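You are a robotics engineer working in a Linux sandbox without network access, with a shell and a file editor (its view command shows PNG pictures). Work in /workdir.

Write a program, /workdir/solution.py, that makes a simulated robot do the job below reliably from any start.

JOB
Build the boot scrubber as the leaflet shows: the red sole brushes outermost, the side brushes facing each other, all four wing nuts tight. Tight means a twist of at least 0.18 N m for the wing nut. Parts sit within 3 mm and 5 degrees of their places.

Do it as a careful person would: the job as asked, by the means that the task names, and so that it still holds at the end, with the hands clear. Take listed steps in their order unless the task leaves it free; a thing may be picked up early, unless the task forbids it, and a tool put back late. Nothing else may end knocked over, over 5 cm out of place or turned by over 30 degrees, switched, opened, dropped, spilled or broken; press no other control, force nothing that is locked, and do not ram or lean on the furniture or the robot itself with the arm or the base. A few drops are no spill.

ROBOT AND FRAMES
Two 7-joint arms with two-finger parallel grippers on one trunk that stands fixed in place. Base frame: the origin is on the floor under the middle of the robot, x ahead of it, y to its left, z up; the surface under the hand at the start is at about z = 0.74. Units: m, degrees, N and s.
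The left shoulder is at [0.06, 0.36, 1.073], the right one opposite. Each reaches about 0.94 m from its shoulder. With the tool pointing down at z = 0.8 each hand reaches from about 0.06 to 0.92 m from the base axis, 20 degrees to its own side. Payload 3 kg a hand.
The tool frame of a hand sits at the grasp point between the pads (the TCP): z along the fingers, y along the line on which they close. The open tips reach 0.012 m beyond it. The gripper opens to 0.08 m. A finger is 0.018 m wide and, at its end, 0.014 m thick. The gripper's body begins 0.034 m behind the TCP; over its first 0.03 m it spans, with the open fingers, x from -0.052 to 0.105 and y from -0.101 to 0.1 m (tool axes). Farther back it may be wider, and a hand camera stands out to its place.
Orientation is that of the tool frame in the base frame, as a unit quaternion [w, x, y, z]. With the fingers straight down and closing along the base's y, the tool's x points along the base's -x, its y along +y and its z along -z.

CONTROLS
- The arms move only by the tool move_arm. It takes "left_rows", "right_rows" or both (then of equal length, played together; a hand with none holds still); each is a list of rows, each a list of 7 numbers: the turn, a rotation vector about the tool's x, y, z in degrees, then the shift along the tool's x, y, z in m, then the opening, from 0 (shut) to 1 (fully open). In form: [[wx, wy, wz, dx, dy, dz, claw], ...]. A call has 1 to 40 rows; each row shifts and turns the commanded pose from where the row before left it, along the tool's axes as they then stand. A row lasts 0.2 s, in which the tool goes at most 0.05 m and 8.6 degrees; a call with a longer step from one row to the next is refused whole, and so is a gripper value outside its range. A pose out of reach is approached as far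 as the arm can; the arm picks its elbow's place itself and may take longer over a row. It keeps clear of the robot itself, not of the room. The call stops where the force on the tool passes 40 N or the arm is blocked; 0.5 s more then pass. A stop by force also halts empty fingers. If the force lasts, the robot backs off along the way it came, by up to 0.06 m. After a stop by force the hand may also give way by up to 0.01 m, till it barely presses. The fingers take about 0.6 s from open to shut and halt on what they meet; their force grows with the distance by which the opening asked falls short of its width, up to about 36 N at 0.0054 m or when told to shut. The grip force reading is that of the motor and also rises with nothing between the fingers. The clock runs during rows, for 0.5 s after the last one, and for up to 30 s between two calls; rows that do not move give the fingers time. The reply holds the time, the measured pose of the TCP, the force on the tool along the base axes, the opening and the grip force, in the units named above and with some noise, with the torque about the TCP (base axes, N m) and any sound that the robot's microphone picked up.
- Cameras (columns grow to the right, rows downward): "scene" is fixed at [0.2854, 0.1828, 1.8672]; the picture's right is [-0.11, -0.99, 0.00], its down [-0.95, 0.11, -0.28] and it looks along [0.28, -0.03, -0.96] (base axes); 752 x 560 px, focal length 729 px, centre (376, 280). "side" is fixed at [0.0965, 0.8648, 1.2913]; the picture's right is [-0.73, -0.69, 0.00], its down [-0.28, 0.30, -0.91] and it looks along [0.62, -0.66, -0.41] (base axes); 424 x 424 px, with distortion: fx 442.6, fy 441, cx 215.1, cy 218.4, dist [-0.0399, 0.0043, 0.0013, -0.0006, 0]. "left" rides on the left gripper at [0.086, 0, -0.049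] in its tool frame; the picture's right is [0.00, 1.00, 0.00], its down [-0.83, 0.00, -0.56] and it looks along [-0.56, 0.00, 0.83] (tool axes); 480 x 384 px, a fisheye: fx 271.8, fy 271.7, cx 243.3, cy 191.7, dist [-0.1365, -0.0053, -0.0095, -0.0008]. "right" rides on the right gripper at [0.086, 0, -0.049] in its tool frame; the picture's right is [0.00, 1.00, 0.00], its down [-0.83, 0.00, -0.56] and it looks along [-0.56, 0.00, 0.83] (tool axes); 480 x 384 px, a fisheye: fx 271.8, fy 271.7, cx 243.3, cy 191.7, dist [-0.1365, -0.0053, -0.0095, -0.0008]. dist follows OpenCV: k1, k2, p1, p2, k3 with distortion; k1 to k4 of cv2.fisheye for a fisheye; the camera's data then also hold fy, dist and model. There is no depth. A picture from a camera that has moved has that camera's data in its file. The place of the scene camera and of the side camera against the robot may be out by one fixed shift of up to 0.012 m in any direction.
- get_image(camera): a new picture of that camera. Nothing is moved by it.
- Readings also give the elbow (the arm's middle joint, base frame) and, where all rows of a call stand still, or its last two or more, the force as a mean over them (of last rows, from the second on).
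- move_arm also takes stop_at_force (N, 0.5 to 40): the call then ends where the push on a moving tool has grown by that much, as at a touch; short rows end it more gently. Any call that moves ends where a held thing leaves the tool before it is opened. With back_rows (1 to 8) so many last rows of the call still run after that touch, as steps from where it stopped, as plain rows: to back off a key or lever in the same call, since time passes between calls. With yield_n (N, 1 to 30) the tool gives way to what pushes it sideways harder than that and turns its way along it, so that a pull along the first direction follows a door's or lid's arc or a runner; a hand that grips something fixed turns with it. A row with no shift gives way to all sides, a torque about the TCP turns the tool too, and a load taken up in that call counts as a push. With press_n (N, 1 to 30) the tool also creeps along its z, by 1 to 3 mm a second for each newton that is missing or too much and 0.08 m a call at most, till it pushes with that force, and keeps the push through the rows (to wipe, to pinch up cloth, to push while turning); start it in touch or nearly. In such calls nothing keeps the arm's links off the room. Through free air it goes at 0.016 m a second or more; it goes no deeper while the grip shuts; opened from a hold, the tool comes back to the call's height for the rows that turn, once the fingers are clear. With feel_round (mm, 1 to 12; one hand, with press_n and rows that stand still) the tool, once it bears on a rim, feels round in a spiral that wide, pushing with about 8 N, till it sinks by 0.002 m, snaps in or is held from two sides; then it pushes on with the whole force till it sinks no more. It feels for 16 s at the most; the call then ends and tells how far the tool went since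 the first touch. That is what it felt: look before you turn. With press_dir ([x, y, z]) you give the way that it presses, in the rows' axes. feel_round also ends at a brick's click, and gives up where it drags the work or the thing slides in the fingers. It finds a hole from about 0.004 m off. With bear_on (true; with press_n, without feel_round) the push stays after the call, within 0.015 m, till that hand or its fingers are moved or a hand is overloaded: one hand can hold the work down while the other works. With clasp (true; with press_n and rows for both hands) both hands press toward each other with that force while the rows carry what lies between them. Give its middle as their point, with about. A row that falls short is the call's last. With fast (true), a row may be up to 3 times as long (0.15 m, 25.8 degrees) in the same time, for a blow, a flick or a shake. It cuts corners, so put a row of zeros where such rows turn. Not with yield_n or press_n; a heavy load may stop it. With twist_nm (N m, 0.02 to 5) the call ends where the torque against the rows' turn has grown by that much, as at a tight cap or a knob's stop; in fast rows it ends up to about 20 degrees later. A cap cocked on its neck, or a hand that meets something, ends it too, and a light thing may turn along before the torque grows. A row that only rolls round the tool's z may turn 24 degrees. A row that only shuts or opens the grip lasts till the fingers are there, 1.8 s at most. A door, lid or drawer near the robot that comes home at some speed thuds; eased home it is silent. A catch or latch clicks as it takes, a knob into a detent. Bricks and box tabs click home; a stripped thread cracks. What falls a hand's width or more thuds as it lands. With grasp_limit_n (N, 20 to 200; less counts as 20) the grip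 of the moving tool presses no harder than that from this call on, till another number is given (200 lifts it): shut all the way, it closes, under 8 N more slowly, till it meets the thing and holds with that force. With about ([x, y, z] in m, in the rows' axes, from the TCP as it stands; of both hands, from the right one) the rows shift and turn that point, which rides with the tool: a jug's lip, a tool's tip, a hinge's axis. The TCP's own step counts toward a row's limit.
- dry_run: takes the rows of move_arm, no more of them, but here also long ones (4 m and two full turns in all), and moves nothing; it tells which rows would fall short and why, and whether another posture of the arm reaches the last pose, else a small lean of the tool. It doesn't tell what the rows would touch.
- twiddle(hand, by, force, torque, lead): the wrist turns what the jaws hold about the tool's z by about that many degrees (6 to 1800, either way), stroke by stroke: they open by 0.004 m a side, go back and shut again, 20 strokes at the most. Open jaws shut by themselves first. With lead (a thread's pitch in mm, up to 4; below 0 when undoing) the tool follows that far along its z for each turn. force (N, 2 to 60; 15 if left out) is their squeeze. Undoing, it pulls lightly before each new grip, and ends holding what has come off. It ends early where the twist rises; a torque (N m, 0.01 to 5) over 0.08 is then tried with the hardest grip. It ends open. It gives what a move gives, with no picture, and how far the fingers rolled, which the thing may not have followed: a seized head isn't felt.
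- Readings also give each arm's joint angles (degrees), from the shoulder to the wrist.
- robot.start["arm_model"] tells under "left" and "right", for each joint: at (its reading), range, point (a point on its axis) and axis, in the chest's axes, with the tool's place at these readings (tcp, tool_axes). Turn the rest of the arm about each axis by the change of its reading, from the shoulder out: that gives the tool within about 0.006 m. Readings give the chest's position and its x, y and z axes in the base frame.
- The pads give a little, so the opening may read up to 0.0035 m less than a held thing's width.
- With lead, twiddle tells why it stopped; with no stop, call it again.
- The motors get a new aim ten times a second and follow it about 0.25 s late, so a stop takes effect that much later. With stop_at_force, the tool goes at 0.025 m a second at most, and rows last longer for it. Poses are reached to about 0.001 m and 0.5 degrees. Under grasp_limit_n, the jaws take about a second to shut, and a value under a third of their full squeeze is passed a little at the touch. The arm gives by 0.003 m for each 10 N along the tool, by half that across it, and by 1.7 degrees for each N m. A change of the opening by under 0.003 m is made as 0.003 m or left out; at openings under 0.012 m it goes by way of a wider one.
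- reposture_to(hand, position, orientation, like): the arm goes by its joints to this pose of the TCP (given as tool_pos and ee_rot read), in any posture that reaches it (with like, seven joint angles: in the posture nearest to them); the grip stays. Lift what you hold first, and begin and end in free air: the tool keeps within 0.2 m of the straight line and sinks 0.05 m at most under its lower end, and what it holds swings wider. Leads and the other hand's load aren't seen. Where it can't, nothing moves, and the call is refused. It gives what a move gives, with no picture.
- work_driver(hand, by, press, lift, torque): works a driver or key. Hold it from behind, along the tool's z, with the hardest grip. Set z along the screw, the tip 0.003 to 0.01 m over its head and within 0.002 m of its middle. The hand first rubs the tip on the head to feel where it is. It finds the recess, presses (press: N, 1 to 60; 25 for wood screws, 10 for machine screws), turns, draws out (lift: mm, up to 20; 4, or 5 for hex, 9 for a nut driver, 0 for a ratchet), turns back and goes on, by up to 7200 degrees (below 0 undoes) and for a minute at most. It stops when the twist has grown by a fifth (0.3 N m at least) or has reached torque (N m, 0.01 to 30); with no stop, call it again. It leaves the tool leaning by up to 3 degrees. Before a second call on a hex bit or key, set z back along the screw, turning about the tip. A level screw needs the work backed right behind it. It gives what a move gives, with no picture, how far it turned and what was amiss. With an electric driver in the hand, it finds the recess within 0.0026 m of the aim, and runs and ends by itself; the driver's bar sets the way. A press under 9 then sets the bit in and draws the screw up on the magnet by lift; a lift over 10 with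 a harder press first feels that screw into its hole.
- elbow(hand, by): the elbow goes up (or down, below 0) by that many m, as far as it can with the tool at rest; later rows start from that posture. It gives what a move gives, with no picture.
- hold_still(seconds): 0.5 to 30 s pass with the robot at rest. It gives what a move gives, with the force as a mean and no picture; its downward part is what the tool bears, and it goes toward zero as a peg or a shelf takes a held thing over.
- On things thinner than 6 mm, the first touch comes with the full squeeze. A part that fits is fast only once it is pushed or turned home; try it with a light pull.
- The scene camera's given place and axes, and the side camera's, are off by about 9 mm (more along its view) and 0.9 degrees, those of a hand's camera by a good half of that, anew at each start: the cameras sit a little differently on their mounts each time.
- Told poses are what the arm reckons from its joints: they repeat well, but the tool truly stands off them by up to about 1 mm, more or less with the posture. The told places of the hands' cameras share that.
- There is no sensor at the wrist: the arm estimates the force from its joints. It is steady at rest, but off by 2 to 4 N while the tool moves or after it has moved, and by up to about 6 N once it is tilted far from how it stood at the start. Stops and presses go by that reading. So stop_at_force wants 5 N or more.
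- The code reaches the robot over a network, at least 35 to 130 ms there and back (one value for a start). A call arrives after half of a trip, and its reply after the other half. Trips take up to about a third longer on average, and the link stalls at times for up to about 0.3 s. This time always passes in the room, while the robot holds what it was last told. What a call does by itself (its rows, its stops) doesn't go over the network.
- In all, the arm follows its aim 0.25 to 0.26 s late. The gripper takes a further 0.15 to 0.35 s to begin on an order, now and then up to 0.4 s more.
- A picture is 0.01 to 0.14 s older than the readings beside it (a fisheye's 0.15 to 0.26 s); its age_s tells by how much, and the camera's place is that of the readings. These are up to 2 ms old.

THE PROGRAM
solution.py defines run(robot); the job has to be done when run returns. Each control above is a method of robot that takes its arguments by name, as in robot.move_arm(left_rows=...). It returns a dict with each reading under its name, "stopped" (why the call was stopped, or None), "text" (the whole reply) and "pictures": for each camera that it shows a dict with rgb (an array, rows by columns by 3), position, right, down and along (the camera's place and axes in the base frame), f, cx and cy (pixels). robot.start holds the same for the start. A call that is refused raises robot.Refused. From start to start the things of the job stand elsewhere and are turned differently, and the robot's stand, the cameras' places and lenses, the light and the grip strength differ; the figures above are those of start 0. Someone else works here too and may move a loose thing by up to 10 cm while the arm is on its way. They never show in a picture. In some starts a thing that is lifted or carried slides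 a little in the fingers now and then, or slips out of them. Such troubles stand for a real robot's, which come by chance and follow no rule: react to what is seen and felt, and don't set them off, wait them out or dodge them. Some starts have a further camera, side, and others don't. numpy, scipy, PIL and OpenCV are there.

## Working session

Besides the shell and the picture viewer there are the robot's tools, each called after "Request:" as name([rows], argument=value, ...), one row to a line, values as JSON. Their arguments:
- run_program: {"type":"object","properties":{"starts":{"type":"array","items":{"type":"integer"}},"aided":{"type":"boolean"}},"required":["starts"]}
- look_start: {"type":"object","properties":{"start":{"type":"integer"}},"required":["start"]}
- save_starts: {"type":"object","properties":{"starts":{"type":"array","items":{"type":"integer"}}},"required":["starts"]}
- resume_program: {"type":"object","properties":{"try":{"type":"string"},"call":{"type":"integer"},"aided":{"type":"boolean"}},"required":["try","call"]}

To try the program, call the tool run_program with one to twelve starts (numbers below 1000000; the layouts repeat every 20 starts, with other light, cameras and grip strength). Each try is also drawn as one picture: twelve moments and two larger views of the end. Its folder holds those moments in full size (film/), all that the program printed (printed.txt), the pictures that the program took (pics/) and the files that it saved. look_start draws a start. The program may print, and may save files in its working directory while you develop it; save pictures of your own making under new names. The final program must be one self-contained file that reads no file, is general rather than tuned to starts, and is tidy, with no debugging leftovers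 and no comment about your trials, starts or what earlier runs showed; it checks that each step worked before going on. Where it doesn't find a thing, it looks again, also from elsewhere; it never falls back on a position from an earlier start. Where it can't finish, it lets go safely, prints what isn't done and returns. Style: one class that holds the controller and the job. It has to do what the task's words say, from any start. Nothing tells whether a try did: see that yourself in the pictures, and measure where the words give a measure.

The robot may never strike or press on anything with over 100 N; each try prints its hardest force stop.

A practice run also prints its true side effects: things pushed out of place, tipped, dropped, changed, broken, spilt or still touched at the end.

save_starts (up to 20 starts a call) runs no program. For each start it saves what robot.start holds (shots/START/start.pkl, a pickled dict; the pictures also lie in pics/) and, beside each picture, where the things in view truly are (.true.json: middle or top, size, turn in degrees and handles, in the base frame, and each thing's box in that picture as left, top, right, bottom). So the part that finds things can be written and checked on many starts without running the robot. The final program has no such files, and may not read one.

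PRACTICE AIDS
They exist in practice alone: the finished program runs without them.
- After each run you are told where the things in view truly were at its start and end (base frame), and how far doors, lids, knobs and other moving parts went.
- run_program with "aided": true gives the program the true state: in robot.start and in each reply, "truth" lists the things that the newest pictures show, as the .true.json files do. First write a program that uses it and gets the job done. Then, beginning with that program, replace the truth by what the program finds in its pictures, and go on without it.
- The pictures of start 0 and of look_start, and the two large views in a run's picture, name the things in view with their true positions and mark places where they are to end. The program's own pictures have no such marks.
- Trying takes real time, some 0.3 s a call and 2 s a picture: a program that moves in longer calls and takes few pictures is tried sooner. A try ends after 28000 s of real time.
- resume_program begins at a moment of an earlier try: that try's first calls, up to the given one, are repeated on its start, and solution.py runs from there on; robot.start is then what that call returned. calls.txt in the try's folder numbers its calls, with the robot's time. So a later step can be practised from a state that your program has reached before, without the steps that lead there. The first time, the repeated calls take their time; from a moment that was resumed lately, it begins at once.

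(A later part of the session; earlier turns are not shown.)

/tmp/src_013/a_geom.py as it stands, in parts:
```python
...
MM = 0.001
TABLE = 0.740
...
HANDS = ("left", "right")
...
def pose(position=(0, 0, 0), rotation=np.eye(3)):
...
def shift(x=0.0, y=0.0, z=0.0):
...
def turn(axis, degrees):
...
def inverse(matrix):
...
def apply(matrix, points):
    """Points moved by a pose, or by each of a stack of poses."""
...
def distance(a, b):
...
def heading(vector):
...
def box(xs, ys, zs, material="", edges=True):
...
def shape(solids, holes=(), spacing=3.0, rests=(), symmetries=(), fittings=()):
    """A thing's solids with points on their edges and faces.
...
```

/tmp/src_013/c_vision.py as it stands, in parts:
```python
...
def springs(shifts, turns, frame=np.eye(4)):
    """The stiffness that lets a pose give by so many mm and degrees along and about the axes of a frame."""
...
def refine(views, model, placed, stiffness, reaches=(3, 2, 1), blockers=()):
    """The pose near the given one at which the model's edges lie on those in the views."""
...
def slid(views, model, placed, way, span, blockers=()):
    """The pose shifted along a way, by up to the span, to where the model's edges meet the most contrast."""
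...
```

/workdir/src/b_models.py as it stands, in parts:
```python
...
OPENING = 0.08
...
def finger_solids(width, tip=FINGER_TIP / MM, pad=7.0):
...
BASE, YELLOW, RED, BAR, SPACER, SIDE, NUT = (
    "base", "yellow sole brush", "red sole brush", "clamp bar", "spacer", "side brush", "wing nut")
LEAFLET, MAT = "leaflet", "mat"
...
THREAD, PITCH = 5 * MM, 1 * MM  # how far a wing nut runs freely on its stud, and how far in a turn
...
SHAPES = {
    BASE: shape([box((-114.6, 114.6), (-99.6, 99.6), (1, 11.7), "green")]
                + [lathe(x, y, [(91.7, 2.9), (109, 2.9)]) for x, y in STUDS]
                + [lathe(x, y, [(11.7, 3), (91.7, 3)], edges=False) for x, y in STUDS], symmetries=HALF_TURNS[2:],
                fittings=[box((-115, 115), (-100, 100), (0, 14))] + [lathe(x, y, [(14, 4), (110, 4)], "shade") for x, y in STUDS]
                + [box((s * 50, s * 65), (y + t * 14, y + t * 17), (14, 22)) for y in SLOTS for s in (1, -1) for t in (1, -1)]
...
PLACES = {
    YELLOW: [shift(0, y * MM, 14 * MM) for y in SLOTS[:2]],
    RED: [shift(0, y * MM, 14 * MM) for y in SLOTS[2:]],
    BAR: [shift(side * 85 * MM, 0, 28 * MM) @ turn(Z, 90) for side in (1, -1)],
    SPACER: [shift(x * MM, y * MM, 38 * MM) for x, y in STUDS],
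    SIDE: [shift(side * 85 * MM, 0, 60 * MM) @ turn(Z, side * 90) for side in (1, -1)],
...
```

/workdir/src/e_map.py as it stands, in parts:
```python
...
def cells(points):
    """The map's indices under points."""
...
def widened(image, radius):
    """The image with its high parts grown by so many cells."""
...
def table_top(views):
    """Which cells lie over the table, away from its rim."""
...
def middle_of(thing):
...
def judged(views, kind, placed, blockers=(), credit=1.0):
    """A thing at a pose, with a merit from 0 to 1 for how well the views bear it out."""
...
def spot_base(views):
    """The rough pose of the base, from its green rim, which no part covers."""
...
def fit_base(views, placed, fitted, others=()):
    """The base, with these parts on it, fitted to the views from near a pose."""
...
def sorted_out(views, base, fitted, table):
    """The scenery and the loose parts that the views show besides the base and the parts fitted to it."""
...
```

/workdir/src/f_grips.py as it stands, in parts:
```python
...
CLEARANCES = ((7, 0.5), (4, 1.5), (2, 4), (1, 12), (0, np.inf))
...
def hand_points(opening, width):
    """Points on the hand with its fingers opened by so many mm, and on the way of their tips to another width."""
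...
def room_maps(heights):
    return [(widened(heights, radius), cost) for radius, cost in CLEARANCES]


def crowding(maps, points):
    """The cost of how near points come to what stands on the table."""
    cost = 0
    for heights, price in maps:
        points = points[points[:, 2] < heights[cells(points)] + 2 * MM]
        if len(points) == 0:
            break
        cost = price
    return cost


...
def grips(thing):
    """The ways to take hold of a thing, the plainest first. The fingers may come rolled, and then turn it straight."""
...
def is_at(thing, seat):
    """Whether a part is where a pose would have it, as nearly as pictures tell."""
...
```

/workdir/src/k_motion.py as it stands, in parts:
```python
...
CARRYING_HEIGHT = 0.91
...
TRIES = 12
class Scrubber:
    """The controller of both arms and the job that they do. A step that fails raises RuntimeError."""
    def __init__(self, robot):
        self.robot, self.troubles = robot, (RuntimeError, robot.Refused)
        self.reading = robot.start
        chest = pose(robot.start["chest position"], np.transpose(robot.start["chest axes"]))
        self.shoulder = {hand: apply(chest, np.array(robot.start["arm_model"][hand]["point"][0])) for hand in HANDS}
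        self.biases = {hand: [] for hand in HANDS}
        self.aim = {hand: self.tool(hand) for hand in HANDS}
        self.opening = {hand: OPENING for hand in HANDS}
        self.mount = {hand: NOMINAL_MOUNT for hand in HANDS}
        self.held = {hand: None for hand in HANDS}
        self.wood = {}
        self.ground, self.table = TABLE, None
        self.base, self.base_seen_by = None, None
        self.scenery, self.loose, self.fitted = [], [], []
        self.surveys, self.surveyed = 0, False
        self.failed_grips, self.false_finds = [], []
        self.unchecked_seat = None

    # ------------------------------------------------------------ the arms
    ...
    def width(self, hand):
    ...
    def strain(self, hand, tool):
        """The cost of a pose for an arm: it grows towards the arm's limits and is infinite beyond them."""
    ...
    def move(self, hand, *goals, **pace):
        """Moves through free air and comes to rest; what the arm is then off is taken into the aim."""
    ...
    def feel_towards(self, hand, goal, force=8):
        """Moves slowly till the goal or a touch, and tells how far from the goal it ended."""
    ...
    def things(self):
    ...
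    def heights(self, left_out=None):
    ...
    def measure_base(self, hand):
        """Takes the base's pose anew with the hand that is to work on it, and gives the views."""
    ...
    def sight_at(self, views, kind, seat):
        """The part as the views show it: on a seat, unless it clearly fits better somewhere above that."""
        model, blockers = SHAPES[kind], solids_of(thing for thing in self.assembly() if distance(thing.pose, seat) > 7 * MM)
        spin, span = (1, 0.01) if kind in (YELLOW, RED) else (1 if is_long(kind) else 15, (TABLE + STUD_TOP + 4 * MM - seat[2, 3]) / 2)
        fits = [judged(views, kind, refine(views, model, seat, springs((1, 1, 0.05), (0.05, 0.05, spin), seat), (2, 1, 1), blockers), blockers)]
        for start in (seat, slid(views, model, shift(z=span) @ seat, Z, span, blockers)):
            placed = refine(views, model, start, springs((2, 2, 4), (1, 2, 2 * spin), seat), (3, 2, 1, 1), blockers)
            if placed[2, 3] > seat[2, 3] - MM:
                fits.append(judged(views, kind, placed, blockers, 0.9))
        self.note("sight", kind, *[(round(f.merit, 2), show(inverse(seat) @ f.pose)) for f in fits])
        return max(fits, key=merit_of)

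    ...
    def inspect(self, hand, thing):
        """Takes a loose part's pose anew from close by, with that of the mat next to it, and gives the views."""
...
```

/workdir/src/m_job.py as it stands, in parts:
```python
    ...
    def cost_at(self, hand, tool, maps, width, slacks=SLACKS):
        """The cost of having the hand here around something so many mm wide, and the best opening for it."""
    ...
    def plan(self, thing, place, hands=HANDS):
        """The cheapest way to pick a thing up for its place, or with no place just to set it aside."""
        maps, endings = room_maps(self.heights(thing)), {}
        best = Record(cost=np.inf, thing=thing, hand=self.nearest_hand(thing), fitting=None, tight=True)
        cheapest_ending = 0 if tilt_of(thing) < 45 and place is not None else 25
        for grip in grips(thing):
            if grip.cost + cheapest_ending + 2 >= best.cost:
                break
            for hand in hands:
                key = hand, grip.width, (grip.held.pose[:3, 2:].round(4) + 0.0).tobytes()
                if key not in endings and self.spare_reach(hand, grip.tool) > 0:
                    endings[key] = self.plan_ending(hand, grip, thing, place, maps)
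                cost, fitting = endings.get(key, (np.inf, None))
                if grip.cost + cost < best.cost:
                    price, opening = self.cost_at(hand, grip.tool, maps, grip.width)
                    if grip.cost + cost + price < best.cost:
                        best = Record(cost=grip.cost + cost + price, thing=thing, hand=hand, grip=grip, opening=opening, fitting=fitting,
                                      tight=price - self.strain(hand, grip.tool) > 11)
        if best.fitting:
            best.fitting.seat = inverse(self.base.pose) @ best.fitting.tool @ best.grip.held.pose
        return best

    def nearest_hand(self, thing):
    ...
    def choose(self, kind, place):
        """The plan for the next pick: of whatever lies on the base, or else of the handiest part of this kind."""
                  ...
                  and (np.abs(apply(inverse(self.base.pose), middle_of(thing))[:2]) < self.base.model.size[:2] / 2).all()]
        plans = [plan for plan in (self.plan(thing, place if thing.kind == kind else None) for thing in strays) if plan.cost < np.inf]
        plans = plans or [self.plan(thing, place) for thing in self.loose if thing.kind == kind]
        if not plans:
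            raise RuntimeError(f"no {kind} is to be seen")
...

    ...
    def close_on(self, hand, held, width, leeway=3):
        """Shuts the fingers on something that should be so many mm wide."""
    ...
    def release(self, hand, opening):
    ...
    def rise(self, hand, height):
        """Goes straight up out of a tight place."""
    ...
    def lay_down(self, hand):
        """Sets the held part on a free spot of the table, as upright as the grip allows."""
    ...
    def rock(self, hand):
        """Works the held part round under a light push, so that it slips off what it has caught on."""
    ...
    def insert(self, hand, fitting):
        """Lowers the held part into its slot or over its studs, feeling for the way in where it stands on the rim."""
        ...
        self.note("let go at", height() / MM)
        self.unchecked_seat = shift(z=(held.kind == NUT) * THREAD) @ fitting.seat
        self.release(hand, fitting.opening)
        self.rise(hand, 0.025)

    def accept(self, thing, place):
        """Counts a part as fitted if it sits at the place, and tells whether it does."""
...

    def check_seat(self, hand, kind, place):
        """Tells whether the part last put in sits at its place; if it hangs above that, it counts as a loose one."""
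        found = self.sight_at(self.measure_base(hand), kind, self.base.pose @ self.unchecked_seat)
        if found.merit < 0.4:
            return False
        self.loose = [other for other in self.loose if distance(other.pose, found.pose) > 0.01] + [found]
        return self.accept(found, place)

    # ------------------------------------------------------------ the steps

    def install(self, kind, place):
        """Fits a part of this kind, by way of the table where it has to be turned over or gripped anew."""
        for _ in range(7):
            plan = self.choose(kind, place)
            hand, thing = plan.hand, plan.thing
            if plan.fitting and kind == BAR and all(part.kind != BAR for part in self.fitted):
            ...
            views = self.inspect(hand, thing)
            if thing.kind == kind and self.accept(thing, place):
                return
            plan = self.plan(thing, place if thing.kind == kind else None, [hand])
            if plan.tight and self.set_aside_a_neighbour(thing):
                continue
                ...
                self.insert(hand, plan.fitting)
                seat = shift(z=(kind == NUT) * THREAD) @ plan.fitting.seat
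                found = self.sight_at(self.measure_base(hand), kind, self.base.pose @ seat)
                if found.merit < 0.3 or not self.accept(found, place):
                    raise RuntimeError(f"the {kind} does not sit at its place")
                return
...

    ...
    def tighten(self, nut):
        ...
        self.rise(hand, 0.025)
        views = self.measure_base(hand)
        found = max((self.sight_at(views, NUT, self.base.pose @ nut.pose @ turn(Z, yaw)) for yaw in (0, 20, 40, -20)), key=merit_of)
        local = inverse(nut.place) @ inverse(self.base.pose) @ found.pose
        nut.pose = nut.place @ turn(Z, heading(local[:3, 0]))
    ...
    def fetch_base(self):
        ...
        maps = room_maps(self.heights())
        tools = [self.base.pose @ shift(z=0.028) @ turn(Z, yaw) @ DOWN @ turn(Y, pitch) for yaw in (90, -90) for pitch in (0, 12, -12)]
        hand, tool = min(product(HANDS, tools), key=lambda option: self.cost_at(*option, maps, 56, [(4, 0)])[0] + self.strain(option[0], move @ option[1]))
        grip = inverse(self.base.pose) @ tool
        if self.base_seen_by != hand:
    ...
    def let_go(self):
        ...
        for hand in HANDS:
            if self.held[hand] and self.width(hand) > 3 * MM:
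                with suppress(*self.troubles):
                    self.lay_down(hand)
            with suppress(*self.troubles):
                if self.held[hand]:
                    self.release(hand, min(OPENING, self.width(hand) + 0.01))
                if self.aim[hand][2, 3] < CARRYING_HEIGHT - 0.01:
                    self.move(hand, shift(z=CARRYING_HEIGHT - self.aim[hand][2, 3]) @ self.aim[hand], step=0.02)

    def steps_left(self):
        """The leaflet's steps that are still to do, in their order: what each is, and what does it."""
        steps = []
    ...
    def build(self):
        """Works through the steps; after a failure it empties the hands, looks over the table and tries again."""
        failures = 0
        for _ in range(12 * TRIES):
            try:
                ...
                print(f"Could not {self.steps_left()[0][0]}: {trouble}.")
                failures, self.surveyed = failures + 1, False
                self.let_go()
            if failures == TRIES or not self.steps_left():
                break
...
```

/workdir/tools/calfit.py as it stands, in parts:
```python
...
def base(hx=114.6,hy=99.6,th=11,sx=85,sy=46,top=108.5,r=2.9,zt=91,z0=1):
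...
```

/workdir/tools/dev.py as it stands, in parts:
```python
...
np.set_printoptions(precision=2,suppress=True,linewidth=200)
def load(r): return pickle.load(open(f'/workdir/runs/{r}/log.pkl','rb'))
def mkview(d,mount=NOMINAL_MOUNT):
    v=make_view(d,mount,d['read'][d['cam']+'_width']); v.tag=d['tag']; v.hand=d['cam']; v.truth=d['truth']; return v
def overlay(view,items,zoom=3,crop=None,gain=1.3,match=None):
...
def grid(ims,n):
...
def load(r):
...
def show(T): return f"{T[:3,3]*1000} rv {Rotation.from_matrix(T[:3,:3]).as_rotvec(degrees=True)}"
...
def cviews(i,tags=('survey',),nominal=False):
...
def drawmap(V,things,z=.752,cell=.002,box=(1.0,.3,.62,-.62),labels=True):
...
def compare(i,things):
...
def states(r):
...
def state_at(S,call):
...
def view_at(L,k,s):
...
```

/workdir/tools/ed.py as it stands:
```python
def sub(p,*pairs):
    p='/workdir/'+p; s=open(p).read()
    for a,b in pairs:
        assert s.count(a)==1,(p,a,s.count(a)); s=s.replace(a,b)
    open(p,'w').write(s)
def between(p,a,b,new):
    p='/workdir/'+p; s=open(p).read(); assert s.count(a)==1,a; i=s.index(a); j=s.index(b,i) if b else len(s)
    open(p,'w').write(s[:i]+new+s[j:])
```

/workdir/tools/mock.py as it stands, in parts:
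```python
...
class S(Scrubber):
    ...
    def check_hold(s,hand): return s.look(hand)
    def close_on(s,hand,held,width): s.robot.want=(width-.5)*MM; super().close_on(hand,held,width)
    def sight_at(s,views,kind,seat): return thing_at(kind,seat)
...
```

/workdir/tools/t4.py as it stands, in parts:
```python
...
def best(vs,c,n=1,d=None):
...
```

```bash
cd /workdir; cat > /tmp/e.py <<'E'
exec(open('/workdir/tools/ed.py').read())
sub('src/k_motion.py',
('        self.unchecked_seat = None\n',''),
('self.surveys, self.surveyed = 0, False','self.surveys, self.surveyed, self.failures = 0, False, 0'),
('''        fits = [judged(views, kind, refine(views, model, seat, springs((1, 1, 0.05), (0.05, 0.05, spin), seat), (2, 1, 1), blockers), blockers)]
        for start in (seat, slid(views, model, shift(z=span) @ seat, Z, span, blockers)):
''','''        stiffness = springs((1, 1, 0.05), (0.05, 0.05, spin), seat)
        fits = [judged(views, kind, refine(views, model, seat @ turn(Z, yaw), stiffness, (2, 1, 1), blockers), blockers)
                for yaw in (range(0, 180, 15) if kind == NUT else [0])]
        seat = max(fits, key=merit_of).pose
        for start in (seat, slid(views, model, shift(z=span) @ seat, Z, span, blockers)):
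'''),
("show(inverse(seat) @ f.pose)) for f in fits])","show(inverse(seat) @ f.pose)) for f in sorted(fits, key=merit_of)[:-3:-1]])"))
sub('src/m_job.py',
('        self.unchecked_seat = shift(z=(held.kind == NUT) * THREAD) @ fitting.seat\n',''),
('''        """Tells whether the part last put in sits at its place; if it hangs above that, it counts as a loose one."""
        found = self.sight_at(self.measure_base(hand), kind, self.base.pose @ self.unchecked_seat)
''','''        """Tells whether a part sits at its place; one that hangs above that counts as a loose one."""
        found = self.sight_at(self.measure_base(hand), kind, self.base.pose @ place @ shift(z=(kind == NUT) * THREAD))
'''),
('''        for _ in range(7):
            plan = self.choose(kind, place)
''','''        if self.failures and self.check_seat(self.nearest_hand(self.base), kind, place):
            return
        for _ in range(7):
            plan = self.choose(kind, place)
'''),
('''                seat = shift(z=(kind == NUT) * THREAD) @ plan.fitting.seat
                found = self.sight_at(self.measure_base(hand), kind, self.base.pose @ seat)
                if found.merit < 0.3 or not self.accept(found, place):
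''','''                if not self.check_seat(hand, kind, place):
'''),
('''        views = self.measure_base(hand)
        found = max((self.sight_at(views, NUT, self.base.pose @ nut.pose @ turn(Z, yaw)) for yaw in (0, 20, 40, -20)), key=merit_of)
''','''        found = self.sight_at(self.measure_base(hand), NUT, self.base.pose @ nut.pose)
'''),
('shift(z=0.028) @ turn(Z, yaw)','shift(z=0.0285) @ turn(Z, yaw)'),
('''        hand, tool = min(product(HANDS, tools), key=lambda option: self.cost_at(*option, maps, 56, [(4, 0)])[0] + self.strain(option[0], move @ option[1]))
''','''        costs = [(min(self.cost_at(hand, tool, maps, 56, [(4, 0)])[0], 99) + self.strain(hand, tool) + self.strain(hand, move @ tool), hand, tool)
                 for hand, tool in product(HANDS, tools)]
        _, hand, tool = min(costs, key=lambda option: option[0])
'''),
('''            if self.held[hand] and self.width(hand) > 3 * MM:
                with suppress(*self.troubles):
                    self.lay_down(hand)
            with suppress(*self.troubles):
                if self.held[hand]:
                    self.release(hand, min(OPENING, self.width(hand) + 0.01))
                if self.aim[hand][2, 3] < CARRYING_HEIGHT - 0.01:
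                    self.move(hand, shift(z=CARRYING_HEIGHT - self.aim[hand][2, 3]) @ self.aim[hand], step=0.02)
''','''            with suppress(*self.troubles):
                if self.held[hand]:
                    self.lay_down(hand)
            with suppress(*self.troubles):
                if self.held[hand]:
                    self.feel_towards(hand, shift(z=TABLE - self.aim[hand][2, 3]) @ self.aim[hand], 6)
            with suppress(*self.troubles):
                self.release(hand, min(OPENING, self.width(hand) + 0.006))
                self.rise(hand, max(0.005, CARRYING_HEIGHT - self.aim[hand][2, 3]))
'''),
('''        failures = 0
        for _ in range(12 * TRIES):''','''        for _ in range(12 * TRIES):'''),
('''                failures = 0
''','''                self.failures = 0
'''),
('failures, self.surveyed = failures + 1, False','self.failures, self.surveyed = self.failures + 1, False'),
('if failures == TRIES','if self.failures == TRIES'))
sub('tools/dev.py',("def load(r): return pickle.load(open(f'/workdir/runs/{r}/log.pkl','rb'))\n","SHAPES['wide mat']=shape([box((-135.5,135.5),(-142,142),(0,8.7),'mat')],spacing=8); SHAPES['square mat']=SHAPES[MAT]\n"))
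sub('tools/mock.py',('def close_on(s,hand,held,width): s.robot.want=(width-.5)*MM; super().close_on(hand,held,width)','def close_on(s,hand,held,width,*a): s.robot.want=(width-.5)*MM; super().close_on(hand,held,width,*a)'))
E
python /tmp/e.py; cat > /tmp/a.py <<'E'
exec(open('/workdir/tools/dev.py').read())
import collections
cv2.setNumThreads(1)
res=collections.defaultdict(list)
o=Scrubber.__new__(Scrubber); o.note=lambda *a:0
ALL=[(k,p) for k in PLACES for p in PLACES[k]]
for run in sys.argv[1:]:
    L=load(run); S=states(run)
    ks=[k for k in range(len(L)-1) if L[k]['tag']=='measure_base' and L[k+1]['tag']=='measure_base' and L[k+1]['call']==L[k]['call']+2]
    for k in ks:
        nxt=[x for x in S if x['call']>=L[k+1]['call']]
        if not nxt: continue
        s=state_at(S,L[k]['call']); n=state_at([nxt[0]],1e9)
        V=[view_at(L,j,s) for j in (k,k+1)]; o.base=n.base
        for p in n.fitted[len(s.fitted):]:
            o.fitted=s.fitted; f=o.sight_at(V,p.kind,n.base.pose@p.place@shift(z=(p.kind==NUT)*THREAD)); res[p.kind,'there'].append((f.merit,is_at(f,n.base.pose@p.place)))
        free=[(a,b) for a,b in ALL if not any(np.allclose(b,p.place) for p in n.fitted)]
        if free:
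            kind,place=free[0]; o.fitted=n.fitted; f=o.sight_at(V,kind,n.base.pose@place@shift(z=(kind==NUT)*THREAD)); res[kind,'empty'].append((f.merit,is_at(f,n.base.pose@place)))
            if f.merit>.36: print(run,k,kind,round(f.merit,2),show(inverse(n.base.pose@place)@f.pose))
pickle.dump(dict(res),open('/tmp/r_%s.pkl'%sys.argv[1],'wb'))
E
python /tmp/a.py 013_start3 013_start4 013_start5 013_start7 013_start6 & python /tmp/a.py 013_start8 013_start16 013_start17 013_start19; wait
python - <<'E'
import pickle,numpy as np
np.set_printoptions(precision=2,suppress=True,linewidth=200)
a,b=[pickle.load(open(f'/tmp/r_013_start{i}.pkl','rb')) for i in (3,8)]
for k in sorted(a):
    R=np.array(a[k]+b[k],float); print(k,len(R),np.percentile(R[:,0],[0,10,50,90,100]),R[:,1].mean().round(2))
E
```

```text
013_start8 58 red sole brush 0.5 [ 0.2   0.89 -0.  ] rv [0.   0.   0.33]
013_start8 112 side brush 0.66 [-0.05  1.56  0.  ] rv [-0.   -0.   -0.02]
013_start16 61 yellow sole brush 0.55 [ 0.54 -0.52 -0.  ] rv [ 0.   0.  -0.2]
013_start17 66 red sole brush 0.63 [ 0.27  0.34 -0.01] rv [-0.    0.    0.71]
013_start17 76 red sole brush 0.62 [ 0.14  0.02 -0.01] rv [-0.    0.    0.79]
013_start17 86 clamp bar 0.65 [-1.14 -1.35 61.84] rv [ 0.19 -0.42  0.52]
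013_start17 109 red sole brush 0.63 [ 0.15  0.2  -0.01] rv [-0.    0.    0.78]
013_start17 119 red sole brush 0.62 [ 0.23  0.17 -0.  ] rv [-0.    0.    0.61]
013_start17 129 red sole brush 0.64 [ 0.11  0.1  -0.01] rv [-0.    0.    0.68]
013_start17 139 clamp bar 0.65 [-0.72 -1.13 62.08] rv [ 0.13  0.48 -0.3 ]
013_start17 145 yellow sole brush 0.51 [-0.53 -0.01 -0.  ] rv [ 0.   -0.    0.16]
013_start17 155 clamp bar 0.81 [-0.49  1.13 10.23] rv [ 0.23  0.17 -0.01]
013_start17 161 clamp bar 0.8 [ 0.99  0.89 11.08] rv [ 0.02  0.47 -0.02]
013_start17 171 clamp bar 0.8 [ 0.91  0.94 10.54] rv [ 0.09  0.4  -0.04]
013_start17 177 yellow sole brush 0.42 [-1.08  0.11  0.  ] rv [ 0.    0.01 -0.08]
013_start19 28 yellow sole brush 0.71 [ 0.31  0.81 -0.  ] rv [ 0.    0.   -0.07]
013_start19 58 yellow sole brush 0.71 [-0.03  0.48 -0.01] rv [ 0.   -0.    0.01]
013_start19 80 red sole brush 0.51 [ 0.53  1.22 -0.  ] rv [0.   0.   0.22]
013_start3 82 yellow sole brush 0.51 [ 0.29 -1.11  0.  ] rv [-0.    0.   -0.12]
013_start4 53 yellow sole brush 0.51 [-0.44 -0.55  0.  ] rv [-0.    0.    0.21]
013_start5 46 red sole brush 0.52 [ 0.77  0.91 -0.  ] rv [ 0.  -0.   0.1]
013_start5 56 red sole brush 0.58 [ 0.12  0.23 -0.  ] rv [-0.    0.   -0.15]
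013_start5 66 red sole brush 0.59 [0.67 1.2  0.  ] rv [-0.    0.01 -0.06]
013_start6 48 clamp bar 0.65 [-1.11 -0.44 63.47] rv [ 1.93 -0.04  0.  ]
013_start6 58 clamp bar 0.63 [-1.56 -0.07 63.81] rv [ 1.88 -0.3   0.19]
013_start6 64 clamp bar 0.58 [-0.55  0.68 74.33] rv [ 0.55  0.34 -0.5 ]
013_start6 82 clamp bar 0.71 [-0.56  0.02 73.25] rv [ 0.73 -0.1  -0.15]
013_start6 88 clamp bar 0.81 [0.33 0.11 9.07] rv [ 0.11 -0.22  0.15]
013_start6 98 clamp bar 0.8 [0.33 0.13 9.78] rv [-0.02  0.06  0.12]
013_start6 104 clamp bar 0.81 [0.55 0.1  8.97] rv [-0.02  0.06  0.01]
013_start6 114 clamp bar 0.8 [0.56 0.15 8.78] rv [ 0.16 -0.19  0.05]
013_start6 120 clamp bar 0.8 [ 0.08 -0.21  8.74] rv [ 0.05 -0.1  -0.03]
013_start6 130 clamp bar 0.81 [ 0.2  -0.26  9.28] rv [-0.02  0.33 -0.01]
013_start6 136 clamp bar 0.81 [ 0.35 -0.02  9.29] rv [-0.06  0.16 -0.08]
('clamp bar', 'empty') 42 [0.04 0.07 0.12 0.81 0.81] 0.48
('clamp bar', 'there') 9 [0.71 0.79 0.87 0.88 0.89] 1.0
('red sole brush', 'empty') 34 [0.   0.   0.   0.62 0.64] 0.97
('red sole brush', 'there') 18 [0.58 0.66 0.69 0.71 0.71] 1.0
('side brush', 'empty') 26 [0.05 0.06 0.07 0.09 0.66] 0.81
('side brush', 'there') 15 [0.55 0.57 0.64 0.7  0.71] 1.0
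('spacer', 'empty') 45 [0.09 0.13 0.19 0.23 0.26] 0.4
('spacer', 'there') 32 [0.58 0.61 0.64 0.7  0.72] 1.0
('wing nut', 'empty') 58 [0.16 0.17 0.19 0.22 0.23] 0.98
('wing nut', 'there') 25 [0.55 0.57 0.63 0.68 0.7 ] 1.0
('yellow sole brush', 'empty') 34 [0.   0.   0.   0.51 0.71] 0.88
('yellow sole brush', 'there') 17 [0.59 0.59 0.65 0.77 0.79] 1.0
```

```bash
cd /workdir; cat > /tmp/e.py <<'E'
exec(open('/workdir/tools/ed.py').read())
sub('src/m_job.py',
('best = Record(cost=np.inf, thing=thing, hand=self.nearest_hand(thing), fitting=None, tight=True)','best = Record(cost=np.inf, hand=self.nearest_hand(thing), fitting=None, tight=True)'),
('''best = Record(cost=grip.cost + cost + price, thing=thing, hand=hand, grip=grip, opening=opening, fitting=fitting,
                                      tight=price - self.strain(hand, grip.tool) > 11)
''','''best = Record(cost=grip.cost + cost + price, hand=hand, grip=grip, opening=opening, fitting=fitting,
                                      tight=price - self.strain(hand, grip.tool) > 11)
        best.thing, best.place = thing, place
'''),
('(self.plan(thing, place if thing.kind == kind else None) for thing in strays)','(self.plan(thing, None) for thing in strays)'),
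('''        if self.failures and self.check_seat(self.nearest_hand(self.base), kind, place):
            return
        for _ in range(7):
''','''        for _ in range(7):
            if self.failures and self.check_seat(self.base_seen_by or self.nearest_hand(self.base), kind, place):
                return
'''),
('''            if thing.kind == kind and self.accept(thing, place):
                return
            plan = self.plan(thing, place if thing.kind == kind else None, [hand])
''','''            plan = self.plan(thing, plan.place, [hand])
'''))
between('src/m_job.py','    def accept(self','    # ------------------------------------------------------------ the steps','''    def check_seat(self, hand, kind, place):
        """Counts a part as fitted if it is seen at its place, and tells whether it is; one that hangs above that is a loose one."""
        found = self.sight_at(self.measure_base(hand), kind, self.base.pose @ place @ shift(z=(kind == NUT) * THREAD))
        if found.merit < 0.38:
            return False
        self.loose = [other for other in self.loose if distance(other.pose, found.pose) > 0.01]
        if not is_at(found, self.base.pose @ place):
            self.loose.append(found)
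            return False
        local = inverse(self.base.pose @ place) @ found.pose
        seat = place @ shift(z=min(local[2, 3], THREAD)) @ turn(Z, heading(local[:3, 0])) if kind == NUT else place
        self.fitted.append(Record(kind=kind, place=place, pose=seat, tightened=0))
        return True

''')
E
python /tmp/e.py; cat > tools/replan.py <<'E'
exec(open('/workdir/tools/dev.py').read())
def make(run,call):
    L=load(run); S=states(run); s=state_at(S,call)
    o=Scrubber.__new__(Scrubber); o.note=lambda *a:print('  ',*a); o.shoulder=s.shoulder; o.base=s.base; o.fitted=s.fitted; o.scenery=s.scenery; o.loose=s.loose; o.ground=TABLE; o.failed_grips=[]; o.false_finds=[]
    for m in o.scenery:
        if 'mat' in m.kind and m.kind!=MAT:
            if middle_of(m)[1]>0: m.pose=pose(m.pose[:3,3])@turn(Z,90)
            else: m.pose=pose(m.pose[:3,3])
            m.kind=MAT; m.model=SHAPES[MAT]
    V=[view_at(L,k,s) for k in range(len(L)) if L[k]['call'] in (call-2,call)]
    o.look_around=lambda *a:V
    return o,V
if __name__=='__main__':
  ims=[]
  for a in sys.argv[1:]:
    run,call=a.split(':'); o,V=make(run,int(call))
    t=min([t for t in o.loose if t.kind==NUT],key=lambda t:np.linalg.norm(middle_of(t)-V[0].tool[:3,3])); o.false_finds=[middle_of(t)]
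    print(a)
    try: o.inspect(V[0].hand,t)
    except RuntimeError as e: print(e); continue
    t0=time.process_time(); p=o.plan(t,PLACES[NUT][3]); print('   plan',p.cost,p.hand,p.tight,'cpu %.1f'%(time.process_time()-t0))
    items=[(x.model,x.pose) for x in o.things() if x.kind in (MAT,NUT,LEAFLET)]
    if p.cost<np.inf:
        print('   ',p.grip.cost,p.grip.width,p.opening,show(p.grip.tool))
        items.append((shape(finger_solids(p.opening)[::3],spacing=1.5),p.grip.tool))
    ims+=[overlay(v,items,3,gain=1)[250:650,520:920] for v in V]
  cv2.imwrite('v/a.png',grid(ims,4))
E
python tools/replan.py 013_start3:785 013_start19:711 013_start19:782 013_start19:790 013_start8:568
```

```text
013_start3:785
   inspect wing nut 0.588872429728508 [ 843.29 -193.63  747.69] rv [41.88 90.07 66.99] moved 0.8227823355200805
   plan inf right True cpu 2.2
013_start19:711
   inspect wing nut 0.3465731143951416 [ 848.06 -411.74  740.  ] rv [  0.    -0.   -67.52] moved 9.478498670790728
   plan 35.04261634398991 right False cpu 2.0
    6.0 34 0.05 [ 848.06 -411.74  762.8 ] rv [-35.09 176.55   0.  ]
013_start19:782
   inspect wing nut 0.5250329911708832 [ 845.09 -417.02  748.11] rv [60.71 99.77 99.61] moved 0.9759384485681946
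   plan 63.881613553621186 right False cpu 2.6
    17.085371353220733 30 0.046 [ 854.18 -408.55  756.52] rv [  0. 172.   0.]
013_start19:790
   inspect wing nut 0.4531706142425537 [ 855.37 -452.57  747.35] rv [ 46.69 114.95 126.98] moved 11.780877574029814
   plan 52.973920684479744 right False cpu 1.7
    5.6 19 0.035 [ 862.06 -445.4   757.61] rv [172.6  -36.72  24.11]
013_start8:568
   inspect wing nut 0.584543040394783 [ 852.27 -439.72  747.15] rv [88.82 15.8  -3.16] moved 0.04862541211920027
   plan 51.182203689831304 right False cpu 2.1
    4.4 19 0.035 [ 855.67 -448.87  756.54] rv [-11.8  167.73   1.53]
```

View /workdir/v/a.png

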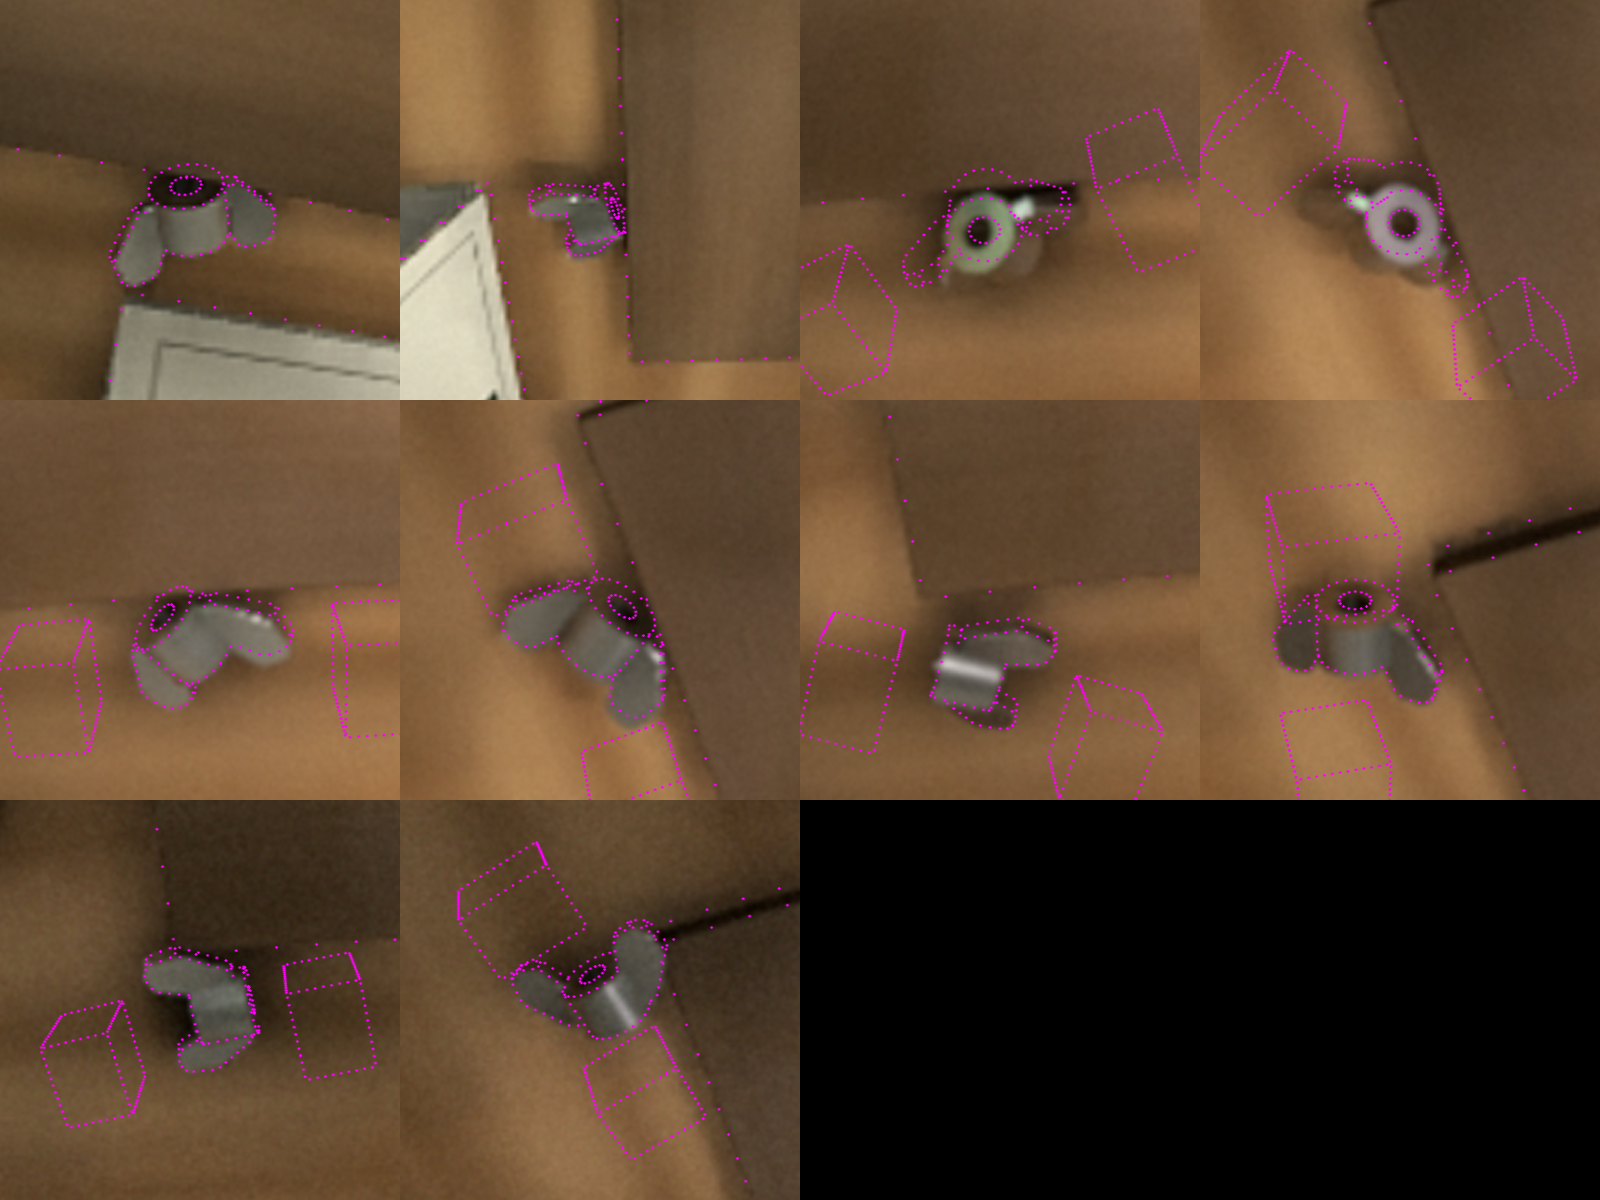

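```bash
cd /workdir; cat > /tmp/a.py <<'E'
import sys; sys.argv=['x']
__name__='m'
exec(open('/workdir/tools/replan.py').read())
o,V=make('013_start3',785)
t=min([t for t in o.loose if t.kind==NUT],key=lambda t:np.linalg.norm(middle_of(t)-V[0].tool[:3,3]))
o.inspect('right',t)
H=o.heights(t); print([ (s.kind,show(s.pose)) for s in o.scenery]); print(t.pose[:3,:3])
i,j=cells(middle_of(t)); print(((H[i-30:i+31:3,j-45:j+46:3]-TABLE)/MM).round().astype(int))
rows=[]
for g in grips(t):
    if o.strain('right',g.tool)<np.inf:
        P=apply(g.tool,hand_points(g.width+4,g.width)); pen=H[cells(P)]+2*MM-P[:,2]
        k=pen.argmax(); rows.append((round(pen.max()/MM,1),round(g.cost,1),g.width,show(g.tool),hand_points(g.width+4,g.width)[k]/MM,(pen>0).sum()))
print(len(rows))
for r in sorted(rows,key=lambda r:r[0])[:14]: print(r)
E
python /tmp/a.py
```

```text
   inspect wing nut 0.588872429728508 [ 843.29 -193.63  747.69] rv [41.88 90.07 66.99] moved 0.8227823355200805
[('leaflet', '[874.62   9.66 740.  ] rv [0.   0.   0.12]'), ('mat', '[ 698.77 -269.75  740.  ] rv [-0.    0.    0.01]'), ('mat', '[690.79 308.32 740.  ] rv [ 0.  0. 90.]')]
[[-0.31 -0.09  0.94]
 [ 0.88  0.35  0.33]
 [-0.36  0.93 -0.03]]
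[[ 9  9  9  9  9  9  9  9  9  9  9  9  9  9  9  9  9  9  9  9  9  9  9  9  9  9  9  9  9  9  9]
 [ 9  9  9  9  9  9  9  9  9  9  9  9  9  9  9  9  9  9  9  9  9  9  9  9  9  9  9  9  9  9  9]
 [ 9  9  9  9  9  9  9  9  9  9  9  9  9  9  9  9  9  9  9  9  9  9  9  9  9  9  9  9  9  9  9]
 [ 9  9  9  9  9  9  9  9  9  9  9  9  9  9  9  9  9  9  9  9  9  9  9  9  9  9  9  9  9  9  9]
 [ 9  9  9  9  9  9  9  9  9  9  9  9  9  9  9  9  9  9  9  9  9  9  9  9  9  9  9  9  9  9  9]
 [ 9  9  9  9  9  9  9  9  9  9  9  9  9  9  9  9  9  9  9  9  9  9  9  9  9  9  9  9  9  9  9]
 [ 9  9  9  9  9  9  9  9  9  9  9  9  9  9  9  9  9  9  9  9  9  9  9  9  9  9  9  9  9  9  9]
 [ 0  0  0  0  0  0  0  0  0  0  0  0  0  0  0  0  0  0  0  0  0  0  0  0  0  0  0  0  0  0  0]
 [ 0  0  0  0  0  0  0  0  0  0  0  0  0  0  0  0  0  0  0  0  0  0  0  0  0  0  0  0  0  0  0]
 [ 0  0  0  0  0  0  0  0  0  0  0  0  0  0  0  0  0  0  0  0  0  0  0  0  0  0  0  0  0  0  0]
 [ 0  0  0  0  0  0  0  0  0  0  0  0  0  0  0  0  0  0  0  0  0  0  0  0  0  0  0  0  0  0  0]
 [ 0  0  0  0  0  0  0  0  0  0  0  0  0  0  0  0  0  0  0  0  0  0  0  0  0  0  0  0  0  0  0]
 [ 0  0  0  0  0  0  0  0  0  0  0  0  0  0  0  0  0  0  0  0  0  0  0  0  0  0  0  0  0  0  0]
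 [ 0  0  0  0  0  0  0  0  0  0  0  0  0  0  0  0  0  0  0  0  0  0  0  0  0  0  0  0  0  0  0]
 [ 0  0  0  0  0  0  0  0  0  0  0  0  0  0  0  0  0  0  0  0  0  0  0  0  0  0  0  0  0  0  0]
 [ 0  0  0  0  0  0  0  0  0  0  0  0  0  0  0  0  0  0  0  0  0  0  0  0  0  0  0  0  0  0  0]
 [ 0  0  0  0  0  0  0  0  0  0  0  0  0  0  0  0  0  0  0  0  0  0  0  0  0  0  0  0  0  0  0]
 [ 0  0  0  0  0  0  0  0  0  0  0  0  0  0  0  0  0  0  0  0  0  0  5  5  5  5  5  5  5  5  5]
 [ 0  0  0  0  0  0  0  0  0  0  0 10 10 10 10 10 10 10 10 10 10 10 10 10 10 10 10 10 10 10 10]
 [ 0  0  0  0  0  0  0  0  0  0  0 15 15 15 15 15 15 15 15 15 15 15 15 15 15 15 15 15 15 15 15]
 [ 0  0  0  0  0  0  0  0  0  0  0 20 20 20 20 20 21 21 21 21 21 21 21 21 21 21 21 21 21 21 21]]
338
(np.float64(1.5), np.float64(20.6), 32, '[ 860.48 -189.31  753.62] rv [  0. 172.   0.]', array([ 9. , 19.4, 12. ]), np.int64(102))
(np.float64(1.9), np.float64(20.2), 32, '[ 857.51 -189.31  753.2 ] rv [  0. 172.   0.]', array([ 9. , 19.4, 12. ]), np.int64(128))
(np.float64(2.1), np.float64(21.5), 32, '[ 856.66 -189.31  753.88] rv [  0. 164.   0.]', array([ 9. , 19.4, 12. ]), np.int64(84))
(np.float64(2.4), np.float64(20.2), 32, '[ 854.54 -189.31  752.78] rv [  0. 172.   0.]', array([ 9. , 19.4, 12. ]), np.int64(150))
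(np.float64(3.0), np.float64(21.5), 32, '[ 853.77 -189.31  753.05] rv [  0. 164.   0.]', array([ 9. , 19.4, 12. ]), np.int64(106))
(np.float64(6.2), np.float64(21.9), 31, '[ 857.79 -189.41  753.2 ] rv [ 14.99 171.37  -1.05]', array([-9. , 31.5, 12. ]), np.int64(136))
(np.float64(7.8), np.float64(19.0), 29, '[ 849.52 -200.85  756.07] rv [-86.48 149.79   6.05]', array([ 9. , 17.9, 12. ]), np.int64(98))
(np.float64(8.8), np.float64(17.5), 29, '[ 849.59 -200.73  755.08] rv [-86.48 149.79   6.05]', array([ 9. , 17.9, 12. ]), np.int64(116))
(np.float64(9.7), np.float64(17.5), 29, '[ 849.66 -200.61  754.09] rv [-86.48 149.79   6.05]', array([ 9. , 17.9, 12. ]), np.int64(139))
(np.float64(10.2), np.float64(18.9), 29, '[ 848.97 -201.81  754.55] rv [-82.87 143.54  11.65]', array([ 9. , 17.9, 12. ]), np.int64(128))
(np.float64(10.5), np.float64(20.0), 29, '[ 852.29 -188.02  753.36] rv [ 29.89 169.49  -2.09]', array([  9. , -17.9,  12. ]), np.int64(133))
(np.float64(10.6), np.float64(20.1), 33, '[ 857.21 -188.77  753.2 ] rv [-29.89 169.49   2.09]', array([ 9. , 31.1, 12. ]), np.int64(132))
(np.float64(10.7), np.float64(20.1), 29, '[ 855.09 -189.03  753.78] rv [ 29.89 169.49  -2.09]', array([-20., 103., -34.]), np.int64(123))
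(np.float64(10.8), np.float64(21.3), 33, '[ 856.4  -189.07  753.88] rv [-28.51 161.7    4.01]', array([ 9. , 32.5, 12. ]), np.int64(91))
```

```bash
cd /workdir; cat > /tmp/e.py <<'E'
exec(open('/workdir/tools/ed.py').read())
sub('src/f_grips.py',
('return [(widened(heights, radius), cost) for radius, cost in CLEARANCES]','return [(widened(heights, radius) + (2 if radius else 0.2) * MM, cost) for radius, cost in CLEARANCES]'),
('heights[cells(points)] + 2 * MM]','heights[cells(points)]]'))
E
python /tmp/e.py; python tools/replan.py 013_start3:785 013_start19:782; cat /tmp/run2.sh; cat tools/find20.py; (bash /tmp/run2.sh tools/find20.py 2>&1 | cut -c1-250)
```

```text
013_start3:785
   inspect wing nut 0.588872429728508 [ 843.29 -193.63  747.69] rv [41.88 90.07 66.99] moved 0.8227823355200805
   plan 88.86049001929393 right True cpu 2.2
    20.61009822372067 32 0.048 [ 860.48 -189.31  753.62] rv [  0. 172.   0.]
013_start19:782
   inspect wing nut 0.5250329911708832 [ 845.09 -417.02  748.11] rv [60.71 99.77 99.61] moved 0.9759384485681946
   plan 63.881613553621186 right False cpu 2.6
    17.085371353220733 30 0.046 [ 854.18 -408.55  756.52] rv [  0. 172.   0.]
export OMP_NUM_THREADS=1 OPENBLAS_NUM_THREADS=1; cd /workdir; python $1 ${2:-a} 0 1 2 3 4 5 6 7 8 > /tmp/o1 2>&1 & python $1 ${2:-b} 9 10 11 12 13 14 15 16 17 18 19 > /tmp/o2 2>&1; wait; cat /tmp/o1 /tmp/o2
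import sys; sys.path.insert(0,'/workdir/tools')
from dev import *
cv2.setNumThreads(1)
ims=[]; R={}
for i in map(int,sys.argv[2:]):
    V=cviews(i); t0=time.process_time(); table=table_top(V); K=[fit_base(V,spot_base(V),[])]; K[0].colour=K[0].edges=K[0].merit
    for kinds,n in (([LEAFLET],1),([RED],2),([YELLOW],2),([BAR],2),([SIDE],2),([WIDE_MAT,SQUARE_MAT],2),([SPACER,NUT],8)):
        K+=search(V,kinds,K,table,n,.3 if n<8 else .36)
        if WIDE_MAT in kinds:
            H=height_map(K[-2:]); K[2:-2]=[fit(best_views(V,t.pose[:3,3]),t.kind,t.pose,H) for t in K[2:-2]]
    print(i,"%.1fs"%(time.process_time()-t0),len(K)," ".join("%s%.0f/%.0f"%(t.kind[:2],100*t.colour,100*t.edges) for t in K if t.merit<.47),end="")
    print('    ',[(k[:6],None if e is None else e.round(0).tolist(),None if e is None else round(d)) for k,e,d in compare(i,K) if e is None or np.linalg.norm(e)>3 or d>9],flush=True)
    im=drawmap(V,K); cv2.putText(im,str(i),(5,25),0,.9,(255,255,0),2); ims.append(im)
    pickle.dump([(t.kind,t.pose,t.merit) for t in K],open(f'v/found{i}.pkl','wb'))
cv2.imwrite(f'v/{sys.argv[1]}.png',grid(ims,3))
Traceback (most recent call last):
  File "/workdir/tools/find20.py", line 7, in <module>
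    for kinds,n in (([LEAFLET],1),([RED],2),([YELLOW],2),([BAR],2),([SIDE],2),([WIDE_MAT,SQUARE_MAT],2),([SPACER,NUT],8)):
                                                                                ^^^^^^^^
NameError: name 'WIDE_MAT' is not defined
Traceback (most recent call last):
  File "/workdir/tools/find20.py", line 7, in <module>
    for kinds,n in (([LEAFLET],1),([RED],2),([YELLOW],2),([BAR],2),([SIDE],2),([WIDE_MAT,SQUARE_MAT],2),([SPACER,NUT],8)):
                                                                                ^^^^^^^^
NameError: name 'WIDE_MAT' is not defined
```

```bash
cd /workdir; cat > tools/find20.py <<'E'
import sys; sys.path.insert(0,'/workdir/tools')
from dev import *
cv2.setNumThreads(1)
ims=[]; R={}
for i in map(int,sys.argv[2:]):
    V=cviews(i); t0=time.process_time(); table=table_top(V); b=fit_base(V,spot_base(V),[]); sc,lo=sorted_out(V,b,[],table); K=[b]+sc+lo
    print(i,"%.0fs"%(time.process_time()-t0),len(K)," ".join("%s%.0f"%(t.kind[:2],100*t.merit) for t in K if t.merit<.47),[round(heading(t.pose[:3,0]))%180 for t in sorted(sc[1:],key=lambda t:t.pose[1,3])],end="")
    print('    ',[(k[:6],None if e is None else e.round(0).tolist(),None if e is None else round(d)) for k,e,d in compare(i,K) if e is None or np.linalg.norm(e)>4 or d>25],flush=True)
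    im=drawmap(V,K); cv2.putText(im,str(i),(5,25),0,.9,(255,255,0),2); ims.append(im)
    pickle.dump([(t.kind,t.pose,t.merit) for t in K],open(f'v/found{i}.pkl','wb'))
cv2.imwrite(f'v/{sys.argv[1]}.png',grid(ims,3))
E
(bash /tmp/run2.sh tools/find20.py 2>&1 | cut -c1-250)
```

```text
0 9s 20  [0, 92]     []
1 11s 20  [0, 90]     [('yellow', [2.0, -0.0, 4.0], 3)]
2 9s 20  [0, 90]     []
3 15s 20 wi39 [0, 91]     []
4 12s 20  [0, 87]     []
5 11s 20  [0, 90]     [('yellow', [3.0, 2.0, -9.0], 79)]
6 11s 20  [1, 91]     []
7 10s 20  [1, 90]     []
8 12s 20 wi43 sp39 [0, 90]     []
9 11s 20 wi38 [0, 90]     []
10 9s 20  [0, 90]     []
11 9s 20  [0, 90]     []
12 9s 20  [0, 90]     []
13 10s 20  [0, 90]     []
14 10s 20  [0, 90]     []
15 11s 20  [0, 88]     []
16 11s 20 wi46 wi43 [0, 90]     [('wing n', [3.0, 4.0, 2.0], 137)]
17 10s 20  [0, 91]     []
18 10s 20  [0, 90]     []
19 13s 20 wi23 [0, 90]     []
```

```bash
cd /workdir; sed -n 153,157p runs/013_start6/calls.txt | cut -c1-150; sed -n 154,157p runs/013_start6/calls2.txt | cut -c1-150; cat tools/mk.sh; grep -n "63.0\|lowered" runs/013_start19/out.txt | sed -n 7,14p; cat src/[a-z]_*.py > solution.py; cat >> solution.py <<'E'
def run(robot):
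    s=Scrubber(robot); h=min(HANDS,key=lambda h:s.aim[h][2,3]); s.opening[h]=0; z=s.tool(h)[2,3]
    for k in range(2):
        s.rock(h); print('rocked %.1f'%((s.tool(h)[2,3]-z)/MM),s.reading[h+'_contact_force'])
        s.feel_towards(h,shift(z=z-0.025-s.aim[h][2,3])@s.aim[h],10); print('down %.1f'%((s.tool(h)[2,3]-z)/MM),s.reading[h+'_contact_force'])
E
```

```text
153 304.3 s get_image
154 306.0 s move_arm
155 308.7 s move_arm
156 310.1 s move_arm
157 311.3 s move_arm
154 306.0 move_arm r 5  [0.618, 0.1408, 0.8689] w 0.0234 33.9 F [-1.2, 1.1, 1.0] T [0.01, -0.04, 0.04]  
155 308.7 move_arm r 19 {'stop_at_force': 7} [0.6183, 0.1408, 0.846] w 0.0234 33.7 F [-0.3, 1.0, 2.3] T [0.05, 0.09, 0.08] stopped in row 11 (right ha
156 310.1 move_arm r 12 {'stop_at_force': 12} [0.6183, 0.1408, 0.846] w 0.0234 34.3 F [-0.8, 0.6, 2.7] T [0.09, 0.04, 0.06] stopped in row 4 (right ha
157 311.3 move_arm r 1  [0.6183, 0.1408, 0.846] w 0.0335 0.1 F [-0.9, 0.8, 2.4] T [0.08, 0.03, 0.07]  
# builds the development solution.py: a frozen copy of src with the recorder
cd /workdir; cat src/[a-z]_*.py > /tmp/all.py
python - <<'P'
s=open('/tmp/all.py').read()
s=s[:s.index("def run(robot):")]+open('/workdir/tools/harness.py').read()
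open('/workdir/solution.py','w').write(s)
P
python -c "import ast;ast.parse(open('/workdir/solution.py').read())" && wc -l solution.py
100:633 c301 p104 lowered 53.609 rim 72.0 fall 25.0
110:678 c324 p110 lowered 25.797 rim 72.0 fall 25.0
120:715 c344 p116 lowered 24.779 rim 72.0 fall 25.0
133:781 c379 p125 lowered 25.379 rim 72.0 fall 25.0
144:835 c407 p133 lowered 49.927 rim 50.0 fall 0.0
155:875 c428 p139 lowered 31.328 rim 50.0 fall 0.0
168:960 c472 p150 lowered 5.312 rim 14.0 fall 4.0
187:1200 c560 p161 lowered 13.615 rim 14.0 fall 4.0
```

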